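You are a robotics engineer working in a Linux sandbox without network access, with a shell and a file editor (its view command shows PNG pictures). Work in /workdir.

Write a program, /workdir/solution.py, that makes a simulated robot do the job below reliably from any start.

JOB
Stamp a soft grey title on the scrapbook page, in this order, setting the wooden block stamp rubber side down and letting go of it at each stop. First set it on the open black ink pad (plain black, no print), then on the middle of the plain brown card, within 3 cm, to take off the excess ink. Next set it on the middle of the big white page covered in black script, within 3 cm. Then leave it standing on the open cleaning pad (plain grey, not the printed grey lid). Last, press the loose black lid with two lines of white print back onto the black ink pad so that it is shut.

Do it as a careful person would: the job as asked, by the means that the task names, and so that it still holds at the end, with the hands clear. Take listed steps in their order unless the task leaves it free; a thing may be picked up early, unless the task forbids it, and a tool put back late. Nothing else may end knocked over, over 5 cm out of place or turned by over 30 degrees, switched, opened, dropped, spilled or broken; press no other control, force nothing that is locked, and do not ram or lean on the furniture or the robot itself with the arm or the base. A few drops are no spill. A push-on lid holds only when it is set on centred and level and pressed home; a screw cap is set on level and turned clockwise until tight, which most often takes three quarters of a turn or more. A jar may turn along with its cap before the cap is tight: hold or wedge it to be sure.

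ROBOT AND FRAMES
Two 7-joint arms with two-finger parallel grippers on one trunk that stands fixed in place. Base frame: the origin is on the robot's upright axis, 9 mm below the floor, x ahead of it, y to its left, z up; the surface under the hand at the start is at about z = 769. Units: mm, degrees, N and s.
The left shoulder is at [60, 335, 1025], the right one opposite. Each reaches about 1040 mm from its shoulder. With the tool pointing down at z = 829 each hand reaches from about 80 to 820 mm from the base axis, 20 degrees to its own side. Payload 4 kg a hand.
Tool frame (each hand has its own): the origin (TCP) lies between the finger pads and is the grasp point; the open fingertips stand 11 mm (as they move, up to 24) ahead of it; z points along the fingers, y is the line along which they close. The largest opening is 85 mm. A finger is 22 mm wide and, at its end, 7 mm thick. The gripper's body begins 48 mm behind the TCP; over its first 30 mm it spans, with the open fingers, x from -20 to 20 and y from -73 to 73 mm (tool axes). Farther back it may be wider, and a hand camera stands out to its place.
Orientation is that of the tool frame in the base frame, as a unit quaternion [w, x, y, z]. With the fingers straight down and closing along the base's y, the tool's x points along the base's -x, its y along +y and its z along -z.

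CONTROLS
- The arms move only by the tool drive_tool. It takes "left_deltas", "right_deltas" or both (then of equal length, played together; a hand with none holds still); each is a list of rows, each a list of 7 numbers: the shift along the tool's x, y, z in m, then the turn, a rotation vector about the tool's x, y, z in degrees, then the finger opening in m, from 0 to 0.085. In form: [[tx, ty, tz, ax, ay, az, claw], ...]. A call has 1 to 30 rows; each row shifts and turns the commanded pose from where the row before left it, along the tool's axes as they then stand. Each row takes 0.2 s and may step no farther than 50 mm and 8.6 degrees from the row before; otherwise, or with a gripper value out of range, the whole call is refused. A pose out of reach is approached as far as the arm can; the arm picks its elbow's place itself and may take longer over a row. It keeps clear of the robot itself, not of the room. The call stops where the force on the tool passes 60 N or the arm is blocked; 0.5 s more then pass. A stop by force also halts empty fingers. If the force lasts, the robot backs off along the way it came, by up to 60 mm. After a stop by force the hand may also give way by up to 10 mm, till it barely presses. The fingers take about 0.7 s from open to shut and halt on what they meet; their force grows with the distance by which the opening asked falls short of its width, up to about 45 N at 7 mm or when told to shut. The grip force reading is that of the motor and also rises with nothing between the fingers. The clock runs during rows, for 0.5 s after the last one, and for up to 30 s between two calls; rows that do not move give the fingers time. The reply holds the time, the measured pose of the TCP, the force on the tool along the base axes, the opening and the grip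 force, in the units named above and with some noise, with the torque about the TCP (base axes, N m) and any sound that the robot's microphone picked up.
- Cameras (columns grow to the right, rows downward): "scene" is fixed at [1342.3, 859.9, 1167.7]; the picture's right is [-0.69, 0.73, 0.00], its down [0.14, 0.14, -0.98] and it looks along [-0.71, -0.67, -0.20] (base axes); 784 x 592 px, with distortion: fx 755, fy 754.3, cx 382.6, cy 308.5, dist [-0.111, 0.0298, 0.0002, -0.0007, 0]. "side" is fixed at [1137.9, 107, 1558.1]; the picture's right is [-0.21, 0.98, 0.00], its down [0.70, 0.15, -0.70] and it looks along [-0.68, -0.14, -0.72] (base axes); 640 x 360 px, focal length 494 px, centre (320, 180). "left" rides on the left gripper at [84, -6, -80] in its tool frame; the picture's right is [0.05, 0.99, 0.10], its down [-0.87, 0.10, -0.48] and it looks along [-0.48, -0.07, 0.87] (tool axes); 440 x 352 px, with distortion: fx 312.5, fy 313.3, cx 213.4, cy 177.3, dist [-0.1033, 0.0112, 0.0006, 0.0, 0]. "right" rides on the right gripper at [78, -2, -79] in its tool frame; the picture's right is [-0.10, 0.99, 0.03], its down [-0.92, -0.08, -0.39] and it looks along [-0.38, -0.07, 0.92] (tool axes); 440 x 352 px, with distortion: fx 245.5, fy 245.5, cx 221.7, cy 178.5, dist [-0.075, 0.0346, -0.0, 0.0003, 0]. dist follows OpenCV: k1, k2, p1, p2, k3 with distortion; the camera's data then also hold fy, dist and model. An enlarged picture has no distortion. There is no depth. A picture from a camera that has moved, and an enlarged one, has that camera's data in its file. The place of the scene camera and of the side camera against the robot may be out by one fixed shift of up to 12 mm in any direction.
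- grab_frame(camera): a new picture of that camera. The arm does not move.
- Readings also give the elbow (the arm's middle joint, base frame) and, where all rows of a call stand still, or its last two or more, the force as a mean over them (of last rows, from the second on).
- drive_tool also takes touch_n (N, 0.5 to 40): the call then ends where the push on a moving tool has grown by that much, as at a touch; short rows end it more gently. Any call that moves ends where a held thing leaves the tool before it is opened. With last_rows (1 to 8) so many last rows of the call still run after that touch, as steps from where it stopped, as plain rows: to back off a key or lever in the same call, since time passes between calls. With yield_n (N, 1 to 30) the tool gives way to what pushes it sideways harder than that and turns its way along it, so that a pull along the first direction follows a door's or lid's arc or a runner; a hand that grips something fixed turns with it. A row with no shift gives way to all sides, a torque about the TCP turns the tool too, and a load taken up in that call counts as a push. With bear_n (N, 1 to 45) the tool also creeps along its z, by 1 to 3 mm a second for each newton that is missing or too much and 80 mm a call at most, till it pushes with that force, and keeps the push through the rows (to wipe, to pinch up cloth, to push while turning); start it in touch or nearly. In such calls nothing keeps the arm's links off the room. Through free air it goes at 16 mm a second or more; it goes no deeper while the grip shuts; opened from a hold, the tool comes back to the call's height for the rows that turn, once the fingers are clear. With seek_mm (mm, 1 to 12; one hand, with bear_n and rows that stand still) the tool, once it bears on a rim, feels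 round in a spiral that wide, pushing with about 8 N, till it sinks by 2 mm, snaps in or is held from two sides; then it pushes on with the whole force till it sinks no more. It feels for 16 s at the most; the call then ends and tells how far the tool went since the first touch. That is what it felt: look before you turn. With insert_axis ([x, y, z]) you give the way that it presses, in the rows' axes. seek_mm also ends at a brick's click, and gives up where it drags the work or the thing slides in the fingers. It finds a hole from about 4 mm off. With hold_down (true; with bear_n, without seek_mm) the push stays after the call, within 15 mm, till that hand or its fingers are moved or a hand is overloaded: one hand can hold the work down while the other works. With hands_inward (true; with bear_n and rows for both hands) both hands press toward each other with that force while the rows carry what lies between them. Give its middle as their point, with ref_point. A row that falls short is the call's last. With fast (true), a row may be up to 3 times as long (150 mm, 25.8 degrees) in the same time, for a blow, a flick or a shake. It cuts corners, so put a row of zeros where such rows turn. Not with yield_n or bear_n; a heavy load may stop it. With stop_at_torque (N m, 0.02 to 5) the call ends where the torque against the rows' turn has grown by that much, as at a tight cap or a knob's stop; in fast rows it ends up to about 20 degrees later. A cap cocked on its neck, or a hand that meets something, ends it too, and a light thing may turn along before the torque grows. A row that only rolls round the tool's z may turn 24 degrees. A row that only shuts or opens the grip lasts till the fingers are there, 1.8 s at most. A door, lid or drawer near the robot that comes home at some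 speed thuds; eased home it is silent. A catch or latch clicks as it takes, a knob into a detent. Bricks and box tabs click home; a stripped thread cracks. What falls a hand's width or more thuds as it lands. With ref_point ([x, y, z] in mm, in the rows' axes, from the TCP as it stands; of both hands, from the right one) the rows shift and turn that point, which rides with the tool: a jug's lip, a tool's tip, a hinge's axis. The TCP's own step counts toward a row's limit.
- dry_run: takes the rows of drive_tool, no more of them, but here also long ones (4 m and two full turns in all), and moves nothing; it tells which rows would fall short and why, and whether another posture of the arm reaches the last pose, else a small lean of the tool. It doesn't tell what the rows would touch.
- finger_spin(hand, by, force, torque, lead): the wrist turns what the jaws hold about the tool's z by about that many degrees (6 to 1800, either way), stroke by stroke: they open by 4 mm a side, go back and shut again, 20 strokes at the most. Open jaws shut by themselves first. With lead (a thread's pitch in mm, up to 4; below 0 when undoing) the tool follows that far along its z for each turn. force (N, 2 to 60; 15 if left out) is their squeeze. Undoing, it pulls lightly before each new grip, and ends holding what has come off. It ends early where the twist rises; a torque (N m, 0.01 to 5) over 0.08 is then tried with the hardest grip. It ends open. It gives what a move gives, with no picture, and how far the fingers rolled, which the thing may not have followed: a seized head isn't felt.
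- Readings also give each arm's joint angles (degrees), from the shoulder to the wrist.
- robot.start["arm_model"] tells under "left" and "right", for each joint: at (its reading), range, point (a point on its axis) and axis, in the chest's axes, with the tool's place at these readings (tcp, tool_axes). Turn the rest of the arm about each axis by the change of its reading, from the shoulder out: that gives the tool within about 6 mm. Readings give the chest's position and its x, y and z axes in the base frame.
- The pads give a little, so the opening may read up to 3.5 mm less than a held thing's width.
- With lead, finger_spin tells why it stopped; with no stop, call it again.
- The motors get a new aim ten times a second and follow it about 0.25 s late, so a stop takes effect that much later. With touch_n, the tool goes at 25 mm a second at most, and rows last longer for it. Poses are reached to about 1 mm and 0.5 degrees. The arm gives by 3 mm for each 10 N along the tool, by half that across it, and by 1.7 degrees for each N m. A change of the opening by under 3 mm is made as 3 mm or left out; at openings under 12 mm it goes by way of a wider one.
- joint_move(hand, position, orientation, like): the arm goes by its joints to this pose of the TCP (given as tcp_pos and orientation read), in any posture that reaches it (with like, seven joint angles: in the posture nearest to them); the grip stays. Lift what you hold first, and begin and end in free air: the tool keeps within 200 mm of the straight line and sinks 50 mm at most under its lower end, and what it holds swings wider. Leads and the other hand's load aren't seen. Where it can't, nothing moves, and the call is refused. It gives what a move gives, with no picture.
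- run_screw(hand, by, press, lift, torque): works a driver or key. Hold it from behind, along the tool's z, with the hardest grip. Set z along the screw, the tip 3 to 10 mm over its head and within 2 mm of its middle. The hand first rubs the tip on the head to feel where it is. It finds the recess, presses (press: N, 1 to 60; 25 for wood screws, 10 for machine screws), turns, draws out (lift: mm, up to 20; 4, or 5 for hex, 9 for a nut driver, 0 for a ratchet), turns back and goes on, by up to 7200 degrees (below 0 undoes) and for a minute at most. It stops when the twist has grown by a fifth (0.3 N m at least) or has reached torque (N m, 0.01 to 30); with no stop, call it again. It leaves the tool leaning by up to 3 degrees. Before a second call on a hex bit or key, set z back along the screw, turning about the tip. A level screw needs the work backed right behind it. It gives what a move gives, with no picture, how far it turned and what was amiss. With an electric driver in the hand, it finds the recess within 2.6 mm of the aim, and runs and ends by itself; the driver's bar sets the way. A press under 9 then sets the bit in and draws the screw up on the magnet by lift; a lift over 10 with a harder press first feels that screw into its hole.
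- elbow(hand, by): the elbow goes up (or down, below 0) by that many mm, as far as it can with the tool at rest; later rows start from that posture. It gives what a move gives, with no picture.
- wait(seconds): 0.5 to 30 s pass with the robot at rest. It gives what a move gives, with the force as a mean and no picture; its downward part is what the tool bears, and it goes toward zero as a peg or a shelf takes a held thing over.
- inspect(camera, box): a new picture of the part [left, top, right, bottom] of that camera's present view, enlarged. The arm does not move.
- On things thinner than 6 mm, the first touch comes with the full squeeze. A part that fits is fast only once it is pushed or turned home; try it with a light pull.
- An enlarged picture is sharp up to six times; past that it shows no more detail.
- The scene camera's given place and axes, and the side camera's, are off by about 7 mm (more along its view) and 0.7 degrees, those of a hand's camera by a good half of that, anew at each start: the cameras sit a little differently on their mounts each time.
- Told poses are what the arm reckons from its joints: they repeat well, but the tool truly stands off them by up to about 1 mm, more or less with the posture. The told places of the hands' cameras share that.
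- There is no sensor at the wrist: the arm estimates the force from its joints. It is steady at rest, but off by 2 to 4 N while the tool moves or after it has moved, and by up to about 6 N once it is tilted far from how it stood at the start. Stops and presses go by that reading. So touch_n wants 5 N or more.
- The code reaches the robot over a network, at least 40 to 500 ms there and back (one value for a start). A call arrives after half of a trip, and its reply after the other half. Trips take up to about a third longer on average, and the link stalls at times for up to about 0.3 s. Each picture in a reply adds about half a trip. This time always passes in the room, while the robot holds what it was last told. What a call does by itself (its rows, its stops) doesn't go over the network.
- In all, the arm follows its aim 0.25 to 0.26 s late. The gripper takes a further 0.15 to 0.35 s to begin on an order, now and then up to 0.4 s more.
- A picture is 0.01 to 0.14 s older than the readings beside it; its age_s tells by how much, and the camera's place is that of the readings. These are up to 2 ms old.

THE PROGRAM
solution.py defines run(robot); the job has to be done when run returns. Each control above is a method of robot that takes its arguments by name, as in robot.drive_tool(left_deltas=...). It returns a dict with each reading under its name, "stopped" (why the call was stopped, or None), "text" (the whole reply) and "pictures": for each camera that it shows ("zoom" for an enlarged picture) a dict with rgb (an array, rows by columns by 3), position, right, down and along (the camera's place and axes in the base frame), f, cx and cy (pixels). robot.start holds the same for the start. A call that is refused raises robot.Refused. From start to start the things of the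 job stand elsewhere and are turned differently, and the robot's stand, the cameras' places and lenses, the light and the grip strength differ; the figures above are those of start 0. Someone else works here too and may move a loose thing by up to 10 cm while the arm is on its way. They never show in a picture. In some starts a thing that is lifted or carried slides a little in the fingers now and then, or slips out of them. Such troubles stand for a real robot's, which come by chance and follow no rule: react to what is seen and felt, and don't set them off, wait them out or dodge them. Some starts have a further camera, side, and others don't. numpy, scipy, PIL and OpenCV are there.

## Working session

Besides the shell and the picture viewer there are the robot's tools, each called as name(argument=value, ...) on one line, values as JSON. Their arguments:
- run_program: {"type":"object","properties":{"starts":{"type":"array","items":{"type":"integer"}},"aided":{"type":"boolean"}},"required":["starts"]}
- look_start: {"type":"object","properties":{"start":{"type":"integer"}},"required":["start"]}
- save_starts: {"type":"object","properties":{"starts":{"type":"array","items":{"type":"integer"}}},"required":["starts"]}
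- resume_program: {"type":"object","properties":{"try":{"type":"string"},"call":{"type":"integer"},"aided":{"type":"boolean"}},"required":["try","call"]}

Start 0 reads:
time: 0.0
left_tcp_pos: [518.6, 163.3, 1028.4]
left_orientation: [-0.001, -0.001, 1.0, 0.0]
left_force: [0.0, 0.0, 0.0]
left_ft_torque: [0.0, 0.0, 0.0]
left_width: 85.2
left_grasp_force: 0.0
left_joint angles: [-3.6, 30.8, -40.3, 75.7, 19.6, 80.4, 144.1]
left_elbow: [271.0, 350.0, 1387.9]
right_tcp_pos: [481.2, -252.5, 995.2]
right_orientation: [0.001, 0.001, 1.0, 0.001]
right_force: [0.0, 0.0, 0.0]
right_ft_torque: [0.0, 0.0, 0.0]
right_width: 85.2
right_grasp_force: 0.1
right_joint angles: [-32.7, 37.2, -72.9, 91.6, 36.1, 78.3, 135.4]
right_elbow: [264.1, -472.9, 1364.1]
chest position: [-0.0, 0.1, 1024.7]
chest axes: [[1.0, -0.0003, 0.0], [0.0003, 1.0, 0.0], [0.0, 0.0, 1.0]]
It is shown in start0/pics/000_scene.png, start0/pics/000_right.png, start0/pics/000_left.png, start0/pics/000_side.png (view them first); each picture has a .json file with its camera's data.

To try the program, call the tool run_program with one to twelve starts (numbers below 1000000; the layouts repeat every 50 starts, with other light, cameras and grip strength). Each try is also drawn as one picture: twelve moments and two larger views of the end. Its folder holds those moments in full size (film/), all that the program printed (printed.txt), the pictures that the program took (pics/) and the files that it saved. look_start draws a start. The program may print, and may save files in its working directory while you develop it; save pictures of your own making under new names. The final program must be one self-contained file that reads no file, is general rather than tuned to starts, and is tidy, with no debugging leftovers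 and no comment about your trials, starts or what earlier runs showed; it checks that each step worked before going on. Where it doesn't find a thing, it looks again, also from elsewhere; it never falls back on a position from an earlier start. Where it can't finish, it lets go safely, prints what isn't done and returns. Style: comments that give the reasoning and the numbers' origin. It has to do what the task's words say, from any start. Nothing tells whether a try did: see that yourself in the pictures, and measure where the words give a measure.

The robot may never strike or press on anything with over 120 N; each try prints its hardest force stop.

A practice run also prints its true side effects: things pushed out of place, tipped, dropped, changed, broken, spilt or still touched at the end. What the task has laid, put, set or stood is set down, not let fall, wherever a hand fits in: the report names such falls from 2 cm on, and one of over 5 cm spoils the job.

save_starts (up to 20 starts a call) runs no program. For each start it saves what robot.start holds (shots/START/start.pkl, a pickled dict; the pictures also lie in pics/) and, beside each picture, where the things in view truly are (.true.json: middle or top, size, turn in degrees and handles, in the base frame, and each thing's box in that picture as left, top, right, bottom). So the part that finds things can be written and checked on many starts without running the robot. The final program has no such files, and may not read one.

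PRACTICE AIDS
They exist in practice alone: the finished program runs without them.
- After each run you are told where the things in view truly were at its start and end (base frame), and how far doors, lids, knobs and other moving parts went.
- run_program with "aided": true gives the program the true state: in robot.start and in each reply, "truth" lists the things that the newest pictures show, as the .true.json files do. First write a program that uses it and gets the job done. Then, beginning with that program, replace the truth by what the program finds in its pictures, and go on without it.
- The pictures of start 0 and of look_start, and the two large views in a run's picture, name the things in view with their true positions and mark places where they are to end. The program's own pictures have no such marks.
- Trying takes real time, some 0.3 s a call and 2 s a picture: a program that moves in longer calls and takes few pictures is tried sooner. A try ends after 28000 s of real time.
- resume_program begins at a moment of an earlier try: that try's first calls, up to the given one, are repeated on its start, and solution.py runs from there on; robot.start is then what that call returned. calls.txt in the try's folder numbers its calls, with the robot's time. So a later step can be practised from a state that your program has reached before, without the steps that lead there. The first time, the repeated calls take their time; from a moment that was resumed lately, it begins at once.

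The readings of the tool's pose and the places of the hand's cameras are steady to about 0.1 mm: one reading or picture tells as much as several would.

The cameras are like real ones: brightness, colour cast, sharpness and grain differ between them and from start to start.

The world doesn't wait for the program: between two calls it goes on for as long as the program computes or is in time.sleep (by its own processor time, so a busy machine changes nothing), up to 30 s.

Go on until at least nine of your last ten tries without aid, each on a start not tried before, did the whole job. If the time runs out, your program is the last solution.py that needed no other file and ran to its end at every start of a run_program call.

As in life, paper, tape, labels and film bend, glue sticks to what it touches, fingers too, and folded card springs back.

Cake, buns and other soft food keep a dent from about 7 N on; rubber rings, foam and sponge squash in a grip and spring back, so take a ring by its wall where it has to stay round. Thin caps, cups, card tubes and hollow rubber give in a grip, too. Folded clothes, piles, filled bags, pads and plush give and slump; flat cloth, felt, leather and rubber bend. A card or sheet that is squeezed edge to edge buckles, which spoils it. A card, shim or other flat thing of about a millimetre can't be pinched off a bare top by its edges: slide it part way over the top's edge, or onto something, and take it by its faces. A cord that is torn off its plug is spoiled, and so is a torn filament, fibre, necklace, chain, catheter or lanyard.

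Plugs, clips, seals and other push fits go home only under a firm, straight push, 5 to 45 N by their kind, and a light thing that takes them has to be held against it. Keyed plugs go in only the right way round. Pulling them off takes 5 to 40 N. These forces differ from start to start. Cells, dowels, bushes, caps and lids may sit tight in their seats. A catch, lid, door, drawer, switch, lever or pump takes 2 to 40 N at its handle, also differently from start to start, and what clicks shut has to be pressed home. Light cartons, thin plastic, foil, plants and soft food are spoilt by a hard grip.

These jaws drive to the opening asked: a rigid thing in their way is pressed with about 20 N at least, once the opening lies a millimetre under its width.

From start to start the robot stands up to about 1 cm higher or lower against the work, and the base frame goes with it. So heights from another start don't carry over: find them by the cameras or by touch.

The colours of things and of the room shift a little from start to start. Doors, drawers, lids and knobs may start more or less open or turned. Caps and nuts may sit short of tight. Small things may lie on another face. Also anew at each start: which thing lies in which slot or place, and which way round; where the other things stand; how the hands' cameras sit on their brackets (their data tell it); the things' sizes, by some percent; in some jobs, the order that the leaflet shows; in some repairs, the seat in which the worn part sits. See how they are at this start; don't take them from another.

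```bash
cd /workdir; ls -laR . | head -50; cat start0/pics/*.json; nproc; python3 -V
```

```text
.:
total 16
drwxr-xr-x  4 agent agent 4096 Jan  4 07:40 .
drwxr-xr-x 22 root  root  4096 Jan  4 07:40 ..
drwxr-xr-x  2 agent agent 4096 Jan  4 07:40 pics
drwxr-xr-x  3 agent agent 4096 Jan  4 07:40 start0

./pics:
total 8
drwxr-xr-x 2 agent agent 4096 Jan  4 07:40 .
drwxr-xr-x 4 agent agent 4096 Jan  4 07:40 ..

./start0:
total 12
drwxr-xr-x 3 agent agent 4096 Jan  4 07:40 .
drwxr-xr-x 4 agent agent 4096 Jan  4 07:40 ..
drwxr-xr-x 2 agent agent 4096 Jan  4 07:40 pics

./start0/pics:
total 1368
drwxr-xr-x 2 agent agent   4096 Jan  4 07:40 .
drwxr-xr-x 3 agent agent   4096 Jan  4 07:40 ..
-rw-r--r-- 1 agent agent    272 Jan  1  1970 000_left.json
-rw-r--r-- 1 agent agent 255106 Jan  1  1970 000_left.png
-rw-r--r-- 1 agent agent    273 Jan  1  1970 000_right.json
-rw-r--r-- 1 agent agent 247936 Jan  1  1970 000_right.png
-rw-r--r-- 1 agent agent    275 Jan  1  1970 000_scene.json
-rw-r--r-- 1 agent agent 519334 Jan  1  1970 000_scene.png
-rw-r--r-- 1 agent agent    197 Jan  1  1970 000_side.json
-rw-r--r-- 1 agent agent 345467 Jan  1  1970 000_side.png
{"position": [435.1, 156.3, 1108.4], "right": [-0.0515, 0.9932, -0.1044], "down": [0.875, 0.0953, 0.4748], "along": [0.4815, -0.0669, -0.8739], "f": 312.5, "cx": 213.4, "cy": 177.3, "fy": 313.3, "dist": [-0.1033, 0.0112, 0.0006, 0.0, 0], "model": "radial", "age_s": 0.026}{"position": [403.4, -254.3, 1073.5], "right": [0.1065, 0.9939, -0.0269], "down": [0.917, -0.0878, 0.3891], "along": [0.3844, -0.0661, -0.9208], "f": 245.5, "cx": 221.7, "cy": 178.5, "fy": 245.5, "dist": [-0.075, 0.0346, -0.0, 0.0003, 0], "model": "radial", "age_s": 0.028}{"position": [1342.3, 859.9, 1167.7], "right": [-0.6884, 0.7254, 0.0], "down": [0.1431, 0.1358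, -0.9804], "along": [-0.7111, -0.6749, -0.1972], "f": 755.0, "cx": 382.6, "cy": 308.5, "fy": 754.3, "dist": [-0.111, 0.0298, 0.0002, -0.0007, 0], "model": "radial", "age_s": 0.013}{"position": [1137.9, 107.0, 1558.1], "right": [-0.2067, 0.9784, 0.0], "down": [0.7028, 0.1485, -0.6957], "along": [-0.6807, -0.1438, -0.7183], "f": 494.5, "cx": 320.0, "cy": 180.0, "age_s": 0.025}2
Python 3.13.15
```

View /workdir/start0/pics/000_scene.png

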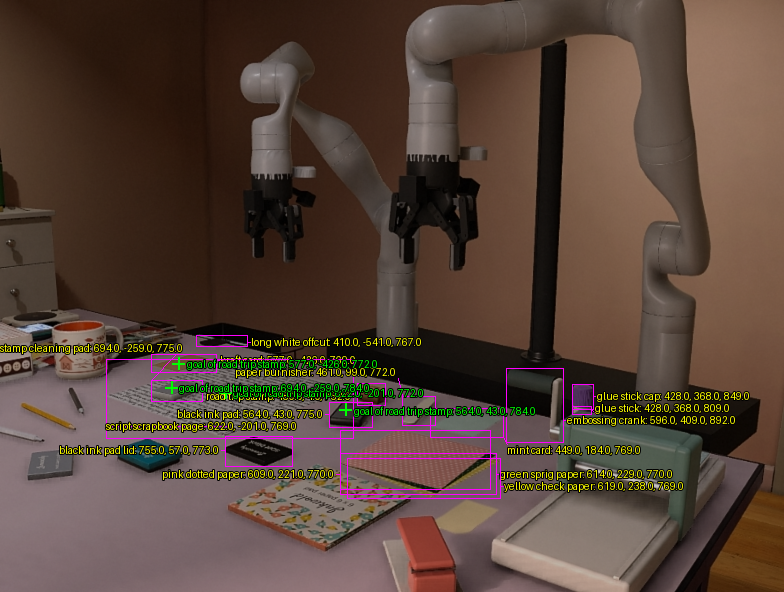

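View /workdir/start0/pics/000_right.png

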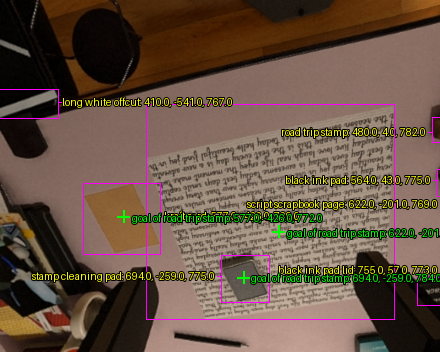

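View /workdir/start0/pics/000_left.png

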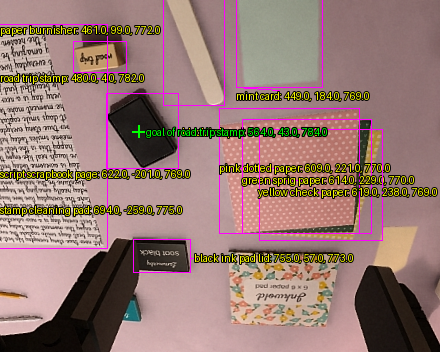

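View /workdir/start0/pics/000_side.png

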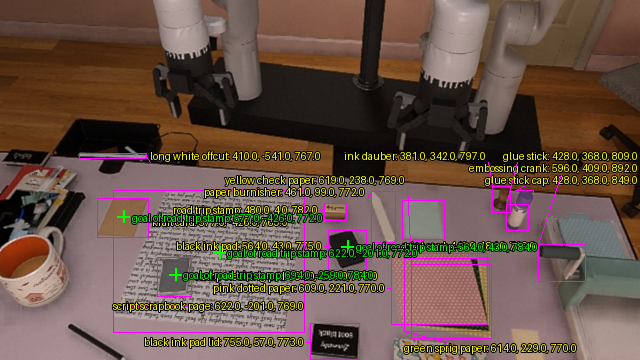

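save_starts(starts=[0,1,2,3,4,5,6,7,8,9,10,11,12,13,14,15,16,17,18,19])

```text
shots/0: start.pkl, pics/000_scene.true.json, pics/000_right.true.json, pics/000_left.true.json, pics/000_side.true.json
shots/1: start.pkl, pics/000_scene.true.json, pics/000_right.true.json, pics/000_left.true.json, pics/000_side.true.json
shots/2: start.pkl, pics/000_scene.true.json, pics/000_right.true.json, pics/000_left.true.json, pics/000_side.true.json
shots/3: start.pkl, pics/000_scene.true.json, pics/000_right.true.json, pics/000_left.true.json, pics/000_side.true.json
shots/4: start.pkl, pics/000_scene.true.json, pics/000_right.true.json, pics/000_left.true.json, pics/000_side.true.json
shots/5: start.pkl, pics/000_scene.true.json, pics/000_right.true.json, pics/000_left.true.json, pics/000_side.true.json
shots/6: start.pkl, pics/000_scene.true.json, pics/000_right.true.json, pics/000_left.true.json, pics/000_side.true.json
shots/7: start.pkl, pics/000_scene.true.json, pics/000_right.true.json, pics/000_left.true.json, pics/000_side.true.json
shots/8: start.pkl, pics/000_scene.true.json, pics/000_right.true.json, pics/000_left.true.json, pics/000_side.true.json
shots/9: start.pkl, pics/000_scene.true.json, pics/000_right.true.json, pics/000_left.true.json, pics/000_side.true.json
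shots/10: start.pkl, pics/000_scene.true.json, pics/000_right.true.json, pics/000_left.true.json, pics/000_side.true.json
shots/11: start.pkl, pics/000_scene.true.json, pics/000_right.true.json, pics/000_left.true.json, pics/000_side.true.json
shots/12: start.pkl, pics/000_scene.true.json, pics/000_right.true.json, pics/000_left.true.json, pics/000_side.true.json
shots/13: start.pkl, pics/000_scene.true.json, pics/000_right.true.json, pics/000_left.true.json, pics/000_side.true.json
shots/14: start.pkl, pics/000_scene.true.json, pics/000_right.true.json, pics/000_left.true.json, pics/000_side.true.json
shots/15: start.pkl, pics/000_scene.true.json, pics/000_right.true.json, pics/000_left.true.json, pics/000_side.true.json
shots/16: start.pkl, pics/000_scene.true.json, pics/000_right.true.json, pics/000_left.true.json, pics/000_side.true.json
shots/17: start.pkl, pics/000_scene.true.json, pics/000_right.true.json, pics/000_left.true.json, pics/000_side.true.json
shots/18: start.pkl, pics/000_scene.true.json, pics/000_right.true.json, pics/000_left.true.json, pics/000_side.true.json
shots/19: start.pkl, pics/000_scene.true.json, pics/000_right.true.json, pics/000_left.true.json, pics/000_side.true.json
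```

```bash
cd /workdir; ls -R shots | head -40; cat shots/0/pics/*side.true.json
```

```text
shots:
0
1
10
11
12
13
14
15
16
17
18
19
2
3
4
5
6
7
8
9

shots/0:
pics
start.pkl

shots/0/pics:
000_left.json
000_left.png
000_left.true.json
000_right.json
000_right.png
000_right.true.json
000_scene.json
000_scene.png
000_scene.true.json
000_side.json
000_side.png
000_side.true.json

{"time_s": 0.0, "things": [{"name": "road trip stamp", "centre": [480.0, 4.0, 782.0], "size": [44.0, 24.0, 26.0], "yaw": -81.0, "tilt": 0, "foot_top_z": [769.0, 795.0], "box": [324, 203, 346, 220]}, {"name": "black ink pad", "centre": [564.0, 43.0, 775.0], "size": [76.0, 52.0, 12.0], "yaw": 32.0, "tilt": 0, "foot_top_z": [769.0, 781.0], "box": [328, 230, 366, 269]}, {"name": "kraft card", "centre": [577.0, -426.0, 769.0], "corners": [[633.0, -455.0, 769.0], [621.0, -380.0, 769.0], [521.0, -396.0, 769.0], [533.0, -471.0, 769.0]], "top_z": 769.0, "own_corners": [[521.0, -396.0, 769.0], [533.0, -471.0, 769.0], [633.0, -455.0, 769.0], [621.0, -380.0, 769.0]], "lies_open": 1.0, "box": [97, 198, 148, 237]}, {"name": "script scrapbook page", "centre": [622.0, -201.0, 769.0], "corners": [[791.0, -334.0, 769.0], [755.0, -32.0, 769.0], [453.0, -67.0, 769.0], [488.0, -370.0, 769.0]], "top_z": 769.0, "own_corners": [[453.0, -67.0, 769.0], [488.0, -370.0, 769.0], [791.0, -334.0, 769.0], [755.0, -32.0, 769.0]], "lies_open": 1.0, "box": [113, 190, 304, 332]}, {"name": "stamp cleaning pad", "centre": [694.0, -259.0, 775.0], "size": [76.0, 52.0, 12.0], "yaw": -164.0, "tilt": 0, "foot_top_z": [769.0, 781.0], "box": [157, 257, 191, 296]}, {"name": "paper burnisher", "centre": [461.0, 99.0, 772.0], "size": [140.0, 21.0, 6.0], "yaw": 24.0, "tilt": 0, "foot_top_z": [769.0, 775.0], "box": [371, 191, 395, 242]}, {"name":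 "mint card", "centre": [449.0, 184.0, 769.0], "corners": [[505.0, 155.0, 769.0], [493.0, 230.0, 769.0], [392.0, 213.0, 769.0], [405.0, 138.0, 769.0]], "top_z": 769.0, "own_corners": [[392.0, 213.0, 769.0], [405.0, 138.0, 769.0], [505.0, 155.0, 769.0], [493.0, 230.0, 769.0]], "lies_open": 1.0, "box": [402, 200, 444, 239]}, {"name": "pink dotted paper", "centre": [609.0, 221.0, 770.0], "corners": [[699.0, 163.0, 770.0], [667.0, 312.0, 770.0], [518.0, 279.0, 770.0], [550.0, 130.0, 770.0]], "top_z": 770.0, "own_corners": [[518.0, 279.0, 770.0], [550.0, 130.0, 770.0], [699.0, 163.0, 770.0], [667.0, 312.0, 770.0]], "lies_open": 1.0, "box": [391, 253, 487, 324]}, {"name": "green sprig paper", "centre": [614.0, 229.0, 770.0], "corners": [[699.0, 164.0, 770.0], [680.0, 315.0, 770.0], [528.0, 295.0, 770.0], [548.0, 144.0, 769.0]], "top_z": 770.0, "own_corners": [[528.0, 295.0, 770.0], [548.0, 144.0, 769.0], [699.0, 164.0, 770.0], [680.0, 315.0, 770.0]], "lies_open": 1.0, "box": [404, 258, 489, 331]}, {"name": "glue stick cap", "centre": [428.0, 368.0, 849.0], "size": [26.0, 26.0, 27.0], "yaw": -101.0, "tilt": 0, "foot_top_z": [835.0, 862.0], "box": [515, 190, 533, 209]}, {"name": "yellow check paper", "centre": [619.0, 238.0, 769.0], "corners": [[692.0, 317.0, 769.0], [540.0, 311.0, 769.0], [546.0, 159.0, 769.0], [698.0, 165.0, 769.0]], "top_z": 769.0, "own_corners": [[540.0, 311.0, 769.0], [546.0, 159.0, 769.0], [698.0, 165.0, 769.0], [692.0, 317.0, 769.0]], "lies_open": 1.0, "box": [411, 264, 491, 338]}, {"name": "embossing crank", "centre": [596.0, 409.0, 892.0], "handles": [[598.0, 389.0, 912.0]], "moves": "turns", "axis": [0.11, -0.99, 0.0], "pivot": [594.0, 425.0, 857.0], "now": 0.0, "shut_open": [0.0, 1440.0], "box": [538, 244, 585, 281]}, {"name": "glue stick", "centre":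 [428.0, 368.0, 809.0], "size": [26.0, 26.0, 81.0], "yaw": -101.0, "tilt": 0, "foot_top_z": [769.0, 850.0], "box": [506, 204, 528, 230]}, {"name": "ink dauber", "centre": [381.0, 342.0, 797.0], "size": [30.0, 30.0, 56.0], "yaw": -84.0, "tilt": 0, "foot_top_z": [769.0, 825.0], "box": [492, 186, 510, 212]}, {"name": "black ink pad lid", "centre": [755.0, 57.0, 773.0], "size": [79.0, 55.0, 8.0], "yaw": -84.0, "tilt": 0, "foot_top_z": [769.0, 777.0], "box": [310, 323, 359, 359]}, {"name": "long white offcut", "centre": [410.0, -541.0, 767.0], "corners": [[428.0, -618.0, 767.0], [401.0, -462.0, 767.0], [392.0, -464.0, 767.0], [419.0, -620.0, 767.0]], "top_z": 767.0, "own_corners": [[392.0, -464.0, 767.0], [419.0, -620.0, 767.0], [428.0, -618.0, 767.0], [401.0, -462.0, 767.0]], "lies_open": 1.0, "box": [79, 153, 146, 158]}]}
```

save_starts(starts=[20,21,22,23,24,25,26,27,28,29,30,31,32,33,34])

```text
shots/20: start.pkl, pics/000_scene.true.json, pics/000_right.true.json, pics/000_left.true.json, pics/000_side.true.json
shots/21: start.pkl, pics/000_scene.true.json, pics/000_right.true.json, pics/000_left.true.json, pics/000_side.true.json
shots/22: start.pkl, pics/000_scene.true.json, pics/000_right.true.json, pics/000_left.true.json, pics/000_side.true.json
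shots/23: start.pkl, pics/000_scene.true.json, pics/000_right.true.json, pics/000_left.true.json, pics/000_side.true.json
shots/24: start.pkl, pics/000_scene.true.json, pics/000_right.true.json, pics/000_left.true.json, pics/000_side.true.json
shots/25: start.pkl, pics/000_scene.true.json, pics/000_right.true.json, pics/000_left.true.json, pics/000_side.true.json
shots/26: start.pkl, pics/000_scene.true.json, pics/000_right.true.json, pics/000_left.true.json, pics/000_side.true.json
shots/27: start.pkl, pics/000_scene.true.json, pics/000_right.true.json, pics/000_left.true.json, pics/000_side.true.json
shots/28: start.pkl, pics/000_scene.true.json, pics/000_right.true.json, pics/000_left.true.json, pics/000_side.true.json
shots/29: start.pkl, pics/000_scene.true.json, pics/000_right.true.json, pics/000_left.true.json, pics/000_side.true.json
shots/30: start.pkl, pics/000_scene.true.json, pics/000_right.true.json, pics/000_left.true.json, pics/000_side.true.json
shots/31: start.pkl, pics/000_scene.true.json, pics/000_right.true.json, pics/000_left.true.json, pics/000_side.true.json
shots/32: start.pkl, pics/000_scene.true.json, pics/000_right.true.json, pics/000_left.true.json, pics/000_side.true.json
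shots/33: start.pkl, pics/000_scene.true.json, pics/000_right.true.json, pics/000_left.true.json, pics/000_side.true.json
shots/34: start.pkl, pics/000_scene.true.json, pics/000_right.true.json, pics/000_left.true.json, pics/000_side.true.json
```

```bash
cd /workdir; cat > lay.py <<'E'
import json,glob,pickle,numpy as np
N=['road trip stamp','black ink pad','black ink pad lid','kraft card','script scrapbook page','stamp cleaning pad']
alln=set()
for s in range(35):
    T={}
    for f in glob.glob(f'shots/{s}/pics/*.true.json'):
        for t in json.load(open(f))['things']: T[t['name']]=t
    alln|=set(T)
    st=pickle.load(open(f'shots/{s}/start.pkl','rb'))
    print(s,list(st['pictures']),st['left_tcp_pos'],st['right_tcp_pos'])
    for n in N:
        t=T.get(n)
        if t: print('    ',n,t['centre'],t.get('size'),t.get('yaw'),t.get('tilt'))
        else: print('    ',n,'none')
print(alln)
print({k:v for k,v in st.items() if k!='pictures'})
print({k:{a:b for a,b in v.items() if a!='rgb'} for k,v in st['pictures'].items()})
E
python3 lay.py
python3 -c "
from PIL import Image
for nm,ss in (('a',range(0,6)),('b',range(6,12))):
  W=Image.new('RGB',(1520,360*3))
  for i,s in enumerate(list(ss)[:3]):
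    W.paste(Image.open(f'shots/{s}/pics/000_right.png'),(0,360*i));W.paste(Image.open(f'shots/{s}/pics/000_left.png'),(440,360*i));W.paste(Image.open(f'shots/{s}/pics/000_side.png'),(880,360*i))
  W.save(f'pics/m_{nm}.png')
"
```

```text
0 ['scene', 'right', 'left', 'side'] [518.6, 163.3, 1028.4] [481.2, -252.5, 995.2]
     road trip stamp [480.0, 4.0, 782.0] [44.0, 24.0, 26.0] -81.0 0
     black ink pad [564.0, 43.0, 775.0] [76.0, 52.0, 12.0] 32.0 0
     black ink pad lid [755.0, 57.0, 773.0] [79.0, 55.0, 8.0] -84.0 0
     kraft card [577.0, -426.0, 769.0] None None None
     script scrapbook page [622.0, -201.0, 769.0] None None None
     stamp cleaning pad [694.0, -259.0, 775.0] [76.0, 52.0, 12.0] -164.0 0
1 ['scene', 'right', 'left', 'side'] [527.0, 130.4, 998.1] [502.2, -210.4, 1041.6]
     road trip stamp [585.0, 20.0, 779.0] [44.0, 24.0, 26.0] -163.0 0
     black ink pad [729.0, -30.0, 772.0] [76.0, 52.0, 12.0] 59.0 0
     black ink pad lid none
     kraft card [599.0, -466.0, 766.0] None None None
     script scrapbook page [670.0, -248.0, 766.0] None None None
     stamp cleaning pad [808.0, -281.0, 772.0] [76.0, 52.0, 12.0] 123.0 0
2 ['scene', 'right', 'left', 'side'] [429.0, 166.5, 1066.1] [491.9, -230.2, 1048.6]
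     road trip stamp [674.0, 66.0, 781.0] [44.0, 24.0, 26.0] -145.0 0
     black ink pad [626.0, -8.0, 774.0] [76.0, 52.0, 12.0] -12.0 0
     black ink pad lid none
     kraft card [537.0, -450.0, 768.0] None None None
     script scrapbook page [614.0, -234.0, 768.0] None None None
     stamp cleaning pad [769.0, -97.0, 774.0] [76.0, 52.0, 12.0] -29.0 0
3 ['scene', 'right', 'left', 'side'] [508.0, 192.6, 1048.2] [510.3, -186.9, 1011.4]
     road trip stamp [556.0, -9.0, 780.0] [44.0, 24.0, 26.0] -25.0 0
     black ink pad [643.0, 8.0, 773.0] [76.0, 52.0, 12.0] 9.0 0
     black ink pad lid none
     kraft card [549.0, -436.0, 768.0] None None None
     script scrapbook page [610.0, -215.0, 768.0] None None None
     stamp cleaning pad [699.0, -241.0, 774.0] [76.0, 52.0, 12.0] 80.0 0
4 ['scene', 'right', 'left', 'side'] [494.6, 226.1, 1042.5] [492.9, -230.2, 1066.3]
     road trip stamp [553.0, 44.0, 771.0] [44.0, 24.0, 26.0] 70.0 0
     black ink pad [688.0, 55.0, 764.0] [76.0, 52.0, 12.0] -88.0 0
     black ink pad lid none
     kraft card [615.0, -394.0, 759.0] None None None
     script scrapbook page [667.0, -170.0, 759.0] None None None
     stamp cleaning pad [778.0, -105.0, 765.0] [76.0, 52.0, 12.0] -149.0 0
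5 ['scene', 'right', 'left', 'side'] [505.2, 201.7, 999.0] [522.6, -148.2, 960.2]
     road trip stamp [535.0, 14.0, 769.0] [44.0, 24.0, 26.0] 173.0 0
     black ink pad [619.0, 117.0, 762.0] [76.0, 52.0, 12.0] -179.0 0
     black ink pad lid [752.0, 88.0, 760.0] [79.0, 55.0, 8.0] -85.0 0
     kraft card [565.0, -391.0, 756.0] None None None
     script scrapbook page [614.0, -167.0, 756.0] None None None
     stamp cleaning pad [744.0, -178.0, 762.0] [76.0, 52.0, 12.0] 112.0 0
6 ['scene', 'right', 'left', 'side'] [529.4, 124.6, 982.4] [472.2, -269.2, 1010.7]
     road trip stamp [654.0, -39.0, 782.0] [44.0, 24.0, 26.0] 92.0 0
     black ink pad [593.0, -122.0, 775.0] [76.0, 52.0, 12.0] -87.0 0
     black ink pad lid none
     kraft card [549.0, -554.0, 770.0] None None None
     script scrapbook page [636.0, -342.0, 770.0] None None None
     stamp cleaning pad [741.0, -322.0, 776.0] [76.0, 52.0, 12.0] -148.0 0
7 ['scene', 'right', 'left', 'side'] [527.6, 131.7, 990.7] [493.4, -228.8, 1019.8]
     road trip stamp [604.0, -38.0, 775.0] [44.0, 24.0, 26.0] -91.0 0
     black ink pad [707.0, -71.0, 768.0] [76.0, 52.0, 12.0] 150.0 0
     black ink pad lid none
     kraft card [549.0, -476.0, 762.0] None None None
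     script scrapbook page [635.0, -263.0, 762.0] None None None
     stamp cleaning pad [812.0, -245.0, 768.0] [76.0, 52.0, 12.0] -13.0 0
8 ['scene', 'right', 'left', 'side'] [520.3, 157.5, 1010.0] [506.4, -197.9, 989.1]
     road trip stamp [523.0, -34.0, 769.0] [44.0, 24.0, 26.0] 71.0 0
     black ink pad [617.0, 1.0, 762.0] [76.0, 52.0, 12.0] 111.0 0
     black ink pad lid [766.0, 24.0, 760.0] [79.0, 55.0, 8.0] -85.0 0
     kraft card [573.0, -453.0, 756.0] None None None
     script scrapbook page [625.0, -229.0, 756.0] None None None
     stamp cleaning pad [818.0, -253.0, 762.0] [76.0, 52.0, 12.0] -54.0 0
9 ['scene', 'right', 'left', 'side'] [444.6, 116.1, 1038.2] [508.9, -189.1, 1027.3]
     road trip stamp [470.0, 5.0, 776.0] [44.0, 24.0, 26.0] 42.0 0
     black ink pad [654.0, -4.0, 769.0] [76.0, 52.0, 12.0] 45.0 0
     black ink pad lid [768.0, 19.0, 767.0] [79.0, 55.0, 8.0] -90.0 0
     kraft card [536.0, -440.0, 763.0] None None None
     script scrapbook page [606.0, -222.0, 763.0] None None None
     stamp cleaning pad [755.0, -252.0, 769.0] [76.0, 52.0, 12.0] 71.0 0
10 ['scene', 'right', 'left', 'side'] [518.1, 164.6, 965.2] [527.9, -338.1, 1007.3]
     road trip stamp [647.0, -75.0, 776.0] [44.0, 24.0, 26.0] -89.0 0
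     black ink pad [609.0, 5.0, 769.0] [76.0, 52.0, 12.0] 180.0 0
     black ink pad lid none
     kraft card [569.0, -481.0, 763.0] None None None
     script scrapbook page [646.0, -265.0, 763.0] None None None
     stamp cleaning pad [785.0, -403.0, 769.0] [76.0, 52.0, 12.0] -87.0 0
11 ['scene', 'right', 'left', 'side'] [518.8, 161.1, 1032.8] [491.7, -233.7, 1013.9]
     road trip stamp [628.0, -72.0, 776.0] [44.0, 24.0, 26.0] -178.0 0
     black ink pad [544.0, -81.0, 769.0] [76.0, 52.0, 12.0] 85.0 0
     black ink pad lid none
     kraft card [498.0, -499.0, 763.0] None None None
     script scrapbook page [566.0, -280.0, 763.0] None None None
     stamp cleaning pad [935.0, -121.0, 769.0] [76.0, 52.0, 12.0] -170.0 0
12 ['scene', 'right', 'left', 'side'] [434.1, 153.5, 1068.1] [464.4, -283.2, 1038.5]
     road trip stamp [697.0, -26.0, 781.0] [44.0, 24.0, 26.0] 177.0 0
     black ink pad [624.0, -91.0, 774.0] [76.0, 52.0, 12.0] -39.0 0
     black ink pad lid none
     kraft card [549.0, -539.0, 768.0] None None None
     script scrapbook page [635.0, -326.0, 768.0] None None None
     stamp cleaning pad [776.0, -235.0, 775.0] [76.0, 52.0, 12.0] 150.0 0
13 ['scene', 'right', 'left', 'side'] [522.0, 151.6, 973.3] [505.4, -319.6, 980.0]
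     road trip stamp [610.0, -76.0, 774.0] [44.0, 24.0, 26.0] 117.0 0
     black ink pad [718.0, -99.0, 767.0] [76.0, 52.0, 12.0] -120.0 0
     black ink pad lid none
     kraft card [583.0, -517.0, 761.0] None None None
     script scrapbook page [658.0, -301.0, 761.0] None None None
     stamp cleaning pad [887.0, -254.0, 767.0] [76.0, 52.0, 12.0] -176.0 0
14 ['scene', 'right', 'left', 'side'] [512.8, 179.2, 975.8] [521.2, -153.2, 1026.2]
     road trip stamp [917.0, -16.0, 782.0] [44.0, 24.0, 26.0] 71.0 0
     black ink pad [778.0, 40.0, 775.0] [76.0, 52.0, 12.0] -149.0 0
     black ink pad lid none
     kraft card [929.0, 458.0, 769.0] None None None
     script scrapbook page [844.0, 246.0, 769.0] None None None
     stamp cleaning pad [417.0, 96.0, 775.0] [76.0, 52.0, 12.0] -51.0 0
15 ['scene', 'right', 'left', 'side'] [471.8, 269.9, 1070.6] [516.4, -168.9, 974.7]
     road trip stamp [477.0, 47.0, 780.0] [44.0, 24.0, 26.0] 179.0 0
     black ink pad [656.0, 67.0, 773.0] [76.0, 52.0, 12.0] 164.0 0
     black ink pad lid none
     kraft card [591.0, -429.0, 768.0] None None None
     script scrapbook page [638.0, -205.0, 768.0] None None None
     stamp cleaning pad [610.0, -74.0, 774.0] [76.0, 52.0, 12.0] -102.0 0
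16 ['scene', 'right', 'left', 'side'] [535.2, 90.7, 963.4] [463.4, -284.8, 1036.8]
     road trip stamp [596.0, -111.0, 772.0] [44.0, 24.0, 26.0] -57.0 0
     black ink pad [679.0, -100.0, 765.0] [76.0, 52.0, 12.0] -112.0 0
     black ink pad lid [792.0, -87.0, 763.0] [79.0, 55.0, 8.0] -97.0 0
     kraft card [509.0, -516.0, 759.0] None None None
     script scrapbook page [604.0, -308.0, 759.0] None None None
     stamp cleaning pad [686.0, -298.0, 766.0] [76.0, 52.0, 12.0] 152.0 0
17 ['scene', 'right', 'left', 'side'] [494.2, 226.0, 978.7] [434.1, -153.4, 1063.1]
     road trip stamp [440.0, -38.0, 772.0] [44.0, 24.0, 26.0] -153.0 0
     black ink pad [563.0, 14.0, 765.0] [76.0, 52.0, 12.0] 64.0 0
     black ink pad lid none
     kraft card [464.0, -462.0, 759.0] None None None
     script scrapbook page [531.0, -242.0, 759.0] None None None
     stamp cleaning pad [909.0, -98.0, 765.0] [76.0, 52.0, 12.0] -172.0 0
18 ['scene', 'right', 'left', 'side'] [490.0, 235.1, 1006.5] [474.1, -266.2, 1012.3]
     road trip stamp [557.0, 18.0, 779.0] [44.0, 24.0, 26.0] -6.0 0
     black ink pad [649.0, -10.0, 772.0] [76.0, 52.0, 12.0] 142.0 0
     black ink pad lid none
     kraft card [561.0, -465.0, 766.0] None None None
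     script scrapbook page [628.0, -246.0, 766.0] None None None
     stamp cleaning pad [616.0, -116.0, 772.0] [76.0, 52.0, 12.0] 178.0 0
19 ['scene', 'right', 'left', 'side'] [479.6, 254.3, 995.7] [432.3, -156.4, 1068.6]
     road trip stamp [654.0, -31.0, 781.0] [44.0, 24.0, 26.0] 128.0 0
     black ink pad [683.0, 61.0, 774.0] [76.0, 52.0, 12.0] 95.0 0
     black ink pad lid none
     kraft card [619.0, -429.0, 768.0] None None None
     script scrapbook page [682.0, -209.0, 768.0] None None None
     stamp cleaning pad [842.0, -167.0, 774.0] [76.0, 52.0, 12.0] 82.0 1
20 ['scene', 'right', 'left', 'side'] [449.8, 95.1, 1072.1] [526.0, -339.5, 1007.8]
     road trip stamp [572.0, -115.0, 773.0] [44.0, 24.0, 26.0] 112.0 0
     black ink pad [721.0, -10.0, 766.0] [76.0, 52.0, 12.0] 179.0 0
     black ink pad lid none
     kraft card [567.0, -526.0, 761.0] None None None
     script scrapbook page [645.0, -311.0, 761.0] None None None
     stamp cleaning pad [659.0, -182.0, 767.0] [76.0, 52.0, 12.0] 63.0 0
21 ['scene', 'right', 'left', 'side'] [439.8, 135.9, 1054.8] [513.9, -276.8, 973.1]
     road trip stamp [583.0, -42.0, 778.0] [44.0, 24.0, 26.0] -97.0 0
     black ink pad [654.0, -46.0, 771.0] [76.0, 52.0, 12.0] 77.0 0
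     black ink pad lid none
     kraft card [559.0, -479.0, 766.0] None None None
     script scrapbook page [642.0, -265.0, 766.0] None None None
     stamp cleaning pad [758.0, -260.0, 772.0] [76.0, 52.0, 12.0] 144.0 0
22 ['scene', 'right', 'left', 'side'] [435.9, 146.5, 1067.4] [473.5, -267.3, 1070.2]
     road trip stamp [572.0, -87.0, 782.0] [44.0, 24.0, 26.0] -176.0 0
     black ink pad [681.0, -22.0, 775.0] [76.0, 52.0, 12.0] 100.0 0
     black ink pad lid none
     kraft card [511.0, -515.0, 769.0] None None None
     script scrapbook page [598.0, -303.0, 769.0] None None None
     stamp cleaning pad [846.0, -309.0, 775.0] [76.0, 52.0, 12.0] -165.0 0
23 ['scene', 'right', 'left', 'side'] [447.2, 105.7, 1036.0] [522.9, -261.2, 1027.2]
     road trip stamp [530.0, -27.0, 782.0] [44.0, 24.0, 26.0] 29.0 0
     black ink pad [712.0, 1.0, 775.0] [76.0, 52.0, 12.0] -118.0 0
     black ink pad lid none
     kraft card [573.0, -490.0, 769.0] None None None
     script scrapbook page [640.0, -271.0, 769.0] None None None
     stamp cleaning pad [811.0, -219.0, 775.0] [76.0, 52.0, 12.0] 17.0 0
24 ['scene', 'right', 'left', 'side'] [503.0, 206.1, 1056.4] [417.5, -192.4, 1069.9]
     road trip stamp [595.0, 26.0, 782.0] [44.0, 24.0, 26.0] -101.0 0
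     black ink pad [588.0, -62.0, 775.0] [76.0, 52.0, 12.0] 89.0 0
     black ink pad lid none
     kraft card [513.0, -481.0, 770.0] None None None
     script scrapbook page [587.0, -264.0, 770.0] None None None
     stamp cleaning pad [887.0, 2.0, 775.0] [76.0, 52.0, 12.0] -150.0 0
25 ['scene', 'right', 'left', 'side'] [530.5, 117.9, 1003.3] [485.8, -244.4, 997.8]
     road trip stamp [598.0, -98.0, 772.0] [44.0, 24.0, 26.0] 39.0 0
     black ink pad [499.0, -78.0, 765.0] [76.0, 52.0, 12.0] -35.0 0
     black ink pad lid none
     kraft card [548.0, -516.0, 760.0] None None None
     script scrapbook page [615.0, -297.0, 760.0] None None None
     stamp cleaning pad [769.0, -142.0, 766.0] [76.0, 52.0, 12.0] -79.0 0
26 ['scene', 'right', 'left', 'side'] [558.5, 285.2, 980.1] [483.9, -247.6, 1046.5]
     road trip stamp [648.0, -17.0, 781.0] [44.0, 24.0, 26.0] 117.0 0
     black ink pad [647.0, 63.0, 774.0] [76.0, 52.0, 12.0] 34.0 0
     black ink pad lid none
     kraft card [556.0, -427.0, 768.0] None None None
     script scrapbook page [616.0, -205.0, 768.0] None None None
     stamp cleaning pad [993.0, -278.0, 774.0] [76.0, 52.0, 12.0] 117.0 0
27 ['scene', 'right', 'left', 'side'] [513.4, 176.7, 960.6] [528.0, -293.4, 984.5]
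     road trip stamp [575.0, -69.0, 767.0] [44.0, 24.0, 26.0] -59.0 0
     black ink pad [667.0, -25.0, 760.0] [76.0, 52.0, 12.0] -100.0 0
     black ink pad lid none
     kraft card [505.0, -515.0, 754.0] None None None
     script scrapbook page [594.0, -304.0, 754.0] None None None
     stamp cleaning pad [782.0, -175.0, 760.0] [76.0, 52.0, 12.0] 119.0 0
28 ['scene', 'right', 'left', 'side'] [477.0, 259.9, 997.2] [504.5, -202.6, 995.1]
     road trip stamp [547.0, -39.0, 767.0] [44.0, 24.0, 26.0] -18.0 0
     black ink pad [729.0, 58.0, 760.0] [76.0, 52.0, 12.0] 109.0 0
     black ink pad lid none
     kraft card [645.0, -454.0, 755.0] None None None
     script scrapbook page [691.0, -229.0, 755.0] None None None
     stamp cleaning pad [854.0, -72.0, 761.0] [76.0, 52.0, 12.0] -25.0 0
29 ['scene', 'right', 'left', 'side'] [547.5, 305.7, 967.8] [507.8, -193.2, 987.6]
     road trip stamp [664.0, 119.0, 766.0] [44.0, 24.0, 26.0] 116.0 0
     black ink pad [621.0, 23.0, 759.0] [76.0, 52.0, 12.0] -168.0 0
     black ink pad lid none
     kraft card [593.0, -415.0, 754.0] None None None
     script scrapbook page [647.0, -192.0, 754.0] None None None
     stamp cleaning pad [844.0, -144.0, 759.0] [76.0, 52.0, 12.0] -125.0 0
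30 ['scene', 'right', 'left', 'side'] [511.7, 182.2, 1033.6] [529.2, -335.9, 1013.6]
     road trip stamp [568.0, -90.0, 767.0] [44.0, 24.0, 26.0] -61.0 0
     black ink pad [694.0, -71.0, 760.0] [76.0, 52.0, 12.0] 149.0 0
     black ink pad lid none
     kraft card [598.0, -494.0, 754.0] None None None
     script scrapbook page [668.0, -276.0, 754.0] None None None
     stamp cleaning pad [731.0, -194.0, 761.0] [76.0, 52.0, 12.0] -30.0 0
31 ['scene', 'right', 'left', 'side'] [518.9, 162.4, 1037.8] [526.7, -340.1, 1012.2]
     road trip stamp [478.0, -85.0, 767.0] [44.0, 24.0, 26.0] -109.0 0
     black ink pad [624.0, -39.0, 760.0] [76.0, 52.0, 12.0] -78.0 0
     black ink pad lid none
     kraft card [491.0, -485.0, 754.0] None None None
     script scrapbook page [583.0, -275.0, 754.0] None None None
     stamp cleaning pad [731.0, -158.0, 760.0] [76.0, 52.0, 12.0] 122.0 0
32 ['scene', 'right', 'left', 'side'] [501.2, 209.5, 1046.3] [471.4, -270.9, 1055.3]
     road trip stamp [701.0, 27.0, 768.0] [44.0, 24.0, 26.0] 19.0 0
     black ink pad [611.0, 29.0, 761.0] [76.0, 52.0, 12.0] -164.0 0
     black ink pad lid none
     kraft card [583.0, -441.0, 755.0] None None None
     script scrapbook page [653.0, -222.0, 755.0] None None None
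     stamp cleaning pad [756.0, -218.0, 761.0] [76.0, 52.0, 12.0] -46.0 0
33 ['scene', 'right', 'left', 'side'] [497.4, 220.3, 1052.4] [495.9, -221.9, 996.3]
     road trip stamp [635.0, -9.0, 771.0] [44.0, 24.0, 26.0] -58.0 0
     black ink pad [704.0, 37.0, 764.0] [76.0, 52.0, 12.0] -56.0 0
     black ink pad lid none
     kraft card [657.0, -436.0, 758.0] None None None
     script scrapbook page [702.0, -212.0, 758.0] None None None
     stamp cleaning pad [875.0, -312.0, 764.0] [76.0, 52.0, 12.0] 52.0 0
34 ['scene', 'right', 'left', 'side'] [536.9, 271.2, 964.9] [513.7, -176.8, 1021.5]
     road trip stamp [598.0, -2.0, 767.0] [44.0, 24.0, 26.0] 158.0 0
     black ink pad [713.0, 29.0, 760.0] [76.0, 52.0, 12.0] -123.0 0
     black ink pad lid none
     kraft card [606.0, -459.0, 755.0] None None None
     script scrapbook page [673.0, -239.0, 755.0] None None None
     stamp cleaning pad [838.0, -158.0, 761.0] [76.0, 52.0, 12.0] -2.0 0
{'road trip stamp', 'long white offcut', 'stamp cleaning pad lid', "paper pad's cover", 'journaling pen', 'glue stick cap', 'paper burnisher', 'brown sprig pad sheet', 'black ink pad lid', 'stylus', 'kraft card', 'paper pad', 'ink dauber', 'teal ink pad lid', 'yellow leaf pad sheet', 'glue stick', 'yellow check paper', 'coffee mug', 'embossing crank', 'script scrapbook page', 'blank gift tag', 'pink dotted paper', 'coral striped pad sheet', 'teal dotted pad sheet', 'stamp cleaning pad', 'green sprig paper', 'mint card', 'embossing folder', 'teal ink pad', 'black ink pad', "embossing folder's lid", 'blue check pad sheet', 'embossing machine'}
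{'stopped': None, 'text': 'time: 0.0\nleft_tcp_pos: [536.9, 271.2, 964.9]\nleft_orientation: [0.0, 0.0, 1.0, 0.0]\nleft_force: [0.0, 0.0, 0.0]\nleft_ft_torque: [0.0, 0.0, 0.0]\nleft_width: 85.1\nleft_grasp_force: 0.0\nleft_joint angles: [-23.4, 36.8, -52.1, 85.0, 29.7, 72.7, 148.0]\nleft_elbow: [285.0, 435.8, 1364.9]\nright_tcp_pos: [513.7, -176.8, 1021.5]\nright_orientation: [0.001, 0.001, 1.0, 0.0]\nright_force: [0.0, 0.0, 0.0]\nright_ft_torque: [0.0, 0.0, 0.0]\nright_width: 85.1\nright_grasp_force: 0.1\nright_joint angles: [-7.3, 30.5, -43.3, 78.7, 20.8, 78.8, 143.9]\nright_elbow: [266.9, -364.0, 1390.0]\nchest position: [-0.0, 0.1, 1024.8]\nchest axes: [[1.0, 0.0, 0.0], [0.0, 1.0, 0.0], [0.0, 0.0, 1.0]]', 'time': 0.0, 'left_tcp_pos': [536.9, 271.2, 964.9], 'left_orientation': [0.0, 0.0, 1.0, 0.0], 'left_force': [0.0, 0.0, 0.0], 'left_ft_torque': [0.0, 0.0, 0.0], 'left_width': 85.1, 'left_grasp_force': 0.0, 'left_joint angles': [-23.4, 36.8, -52.1, 85.0, 29.7, 72.7, 148.0], 'left_elbow': [285.0, 435.8, 1364.9], 'right_tcp_pos': [513.7, -176.8, 1021.5], 'right_orientation': [0.001, 0.001, 1.0, 0.0], 'right_force': [0.0, 0.0, 0.0], 'right_ft_torque': [0.0, 0.0, 0.0], 'right_width': 85.1, 'right_grasp_force': 0.1, 'right_joint angles': [-7.3, 30.5, -43.3, 78.7, 20.8, 78.8, 143.9], 'right_elbow': [266.9, -364.0, 1390.0], 'chest position': [-0.0, 0.1, 1024.8], 'chest axes': [[1.0, 0.0, 0.0], [0.0, 1.0, 0.0], [0.0, 0.0, 1.0]], 'arm_model': {'left': {'at': [-23.39, 36.83, -52.08, 84.97, 29.67, 72.75, 148.01], 'range': [[-175.0, 175.0], [-126.0, 126.0], [-175.0, 175.0], [2.0, 145.0], [-175.0, 175.0], [-117.0, 117.0], [-175.0, 175.0]], 'point': [[60.0, 330.0, -128.4], [57.9, 334.9, 0.0], [171.1, 390.8, 168.4], [284.7, 435.7, 339.8], [451.3, 325.1, 281.0], [537.1, 271.4, 249.5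], [536.9, 271.2, 82.1]], 'axis': [[0.0, 0.0, -1.0], [-0.397, 0.9178, 0.0], [0.5501, 0.238, 0.8005], [0.3356, 0.8148, -0.4728], [0.81, -0.5058, -0.2968], [0.5297, 0.8482, -0.0002], [-0.0003, -0.0001, -1.0]], 'slides': [False, False, False, False, False, False, False], 'tcp': [536.9, 271.2, -60.0], 'tool_axes': [[-1.0, -0.0001, 0.0003], [-0.0001, 1.0, -0.0001], [-0.0003, -0.0001, -1.0]]}, 'right': {'at': [-7.26, 30.49, -43.26, 78.72, 20.79, 78.76, 143.9], 'range': [[-175.0, 175.0], [-126.0, 126.0], [-175.0, 175.0], [2.0, 145.0], [-175.0, 175.0], [-117.0, 117.0], [-175.0, 175.0]], 'point': [[60.0, -330.0, -128.4], [59.3, -335.3, 0.0], [164.4, -355.1, 181.3], [267.1, -363.5, 364.8], [429.4, -238.3, 326.6], [513.4, -177.1, 306.1], [513.6, -176.9, 138.7]], 'axis': [[0.0, 0.0, 1.0], [0.1263, 0.992, 0.0], [-0.5033, 0.0641, -0.8618], [-0.4939, 0.797, 0.3477], [-0.7939, -0.5764, 0.1937], [-0.5877, 0.8091, -0.0006], [-0.0014, -0.0003, 1.0]], 'slides': [False, False, False, False, False, False, False], 'tcp': [513.8, -176.9, -3.4], 'tool_axes': [[-1.0, 0.0019, -0.0014], [0.0019, 1.0, 0.0003], [0.0014, 0.0003, -1.0]]}}}
{'scene': {'position': array([1436.2,   13.1, 1229.3]), 'right': array([-0.1029,  0.9947,  0.    ]), 'down': array([ 0.4132,  0.0428, -0.9096]), 'along': array([-0.9048, -0.0936, -0.4154]), 'f': 725.6, 'cx': 384.2, 'cy': 292.4, 'fy': 724.2, 'dist': array([-0.0851,  0.0305,  0.0004, -0.0006,  0.    ]), 'model': 'radial', 'age_s': 0.09}, 'right': {'position': array([ 439.1, -175.6, 1100.1]), 'right': array([-0.0603,  0.9932, -0.0988]), 'down': array([0.902 , 0.0967, 0.4209]), 'along': array([ 0.4276, -0.0638, -0.9017]), 'f': 285.5, 'cx': 222.3, 'cy': 172.7, 'fy': 285.9, 'dist': array([-1.349e-01,  3.150e-02, -1.000e-04,  9.000e-04,  0.000e+00]), 'model': 'radial', 'age_s':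 0.091}, 'left': {'position': array([ 453.1,  271.7, 1047.7]), 'right': array([0.0793, 0.9966, 0.0251]), 'down': array([ 0.8711, -0.0815,  0.4842]), 'along': array([ 0.4846, -0.0165, -0.8746]), 'f': 305.9, 'cx': 222.1, 'cy': 175.9, 'fy': 305.5, 'dist': array([-0.1273,  0.0253, -0.0011, -0.0014,  0.    ]), 'model': 'radial', 'age_s': 0.079}, 'side': {'position': array([1053.2,  382.7, 1543.9]), 'right': array([-0.5684,  0.8227,  0.    ]), 'down': array([ 0.6053,  0.4182, -0.6773]), 'along': array([-0.5572, -0.385 , -0.7357]), 'f': 494.5, 'cx': 320.0, 'cy': 180.0, 'age_s': 0.079}}
```

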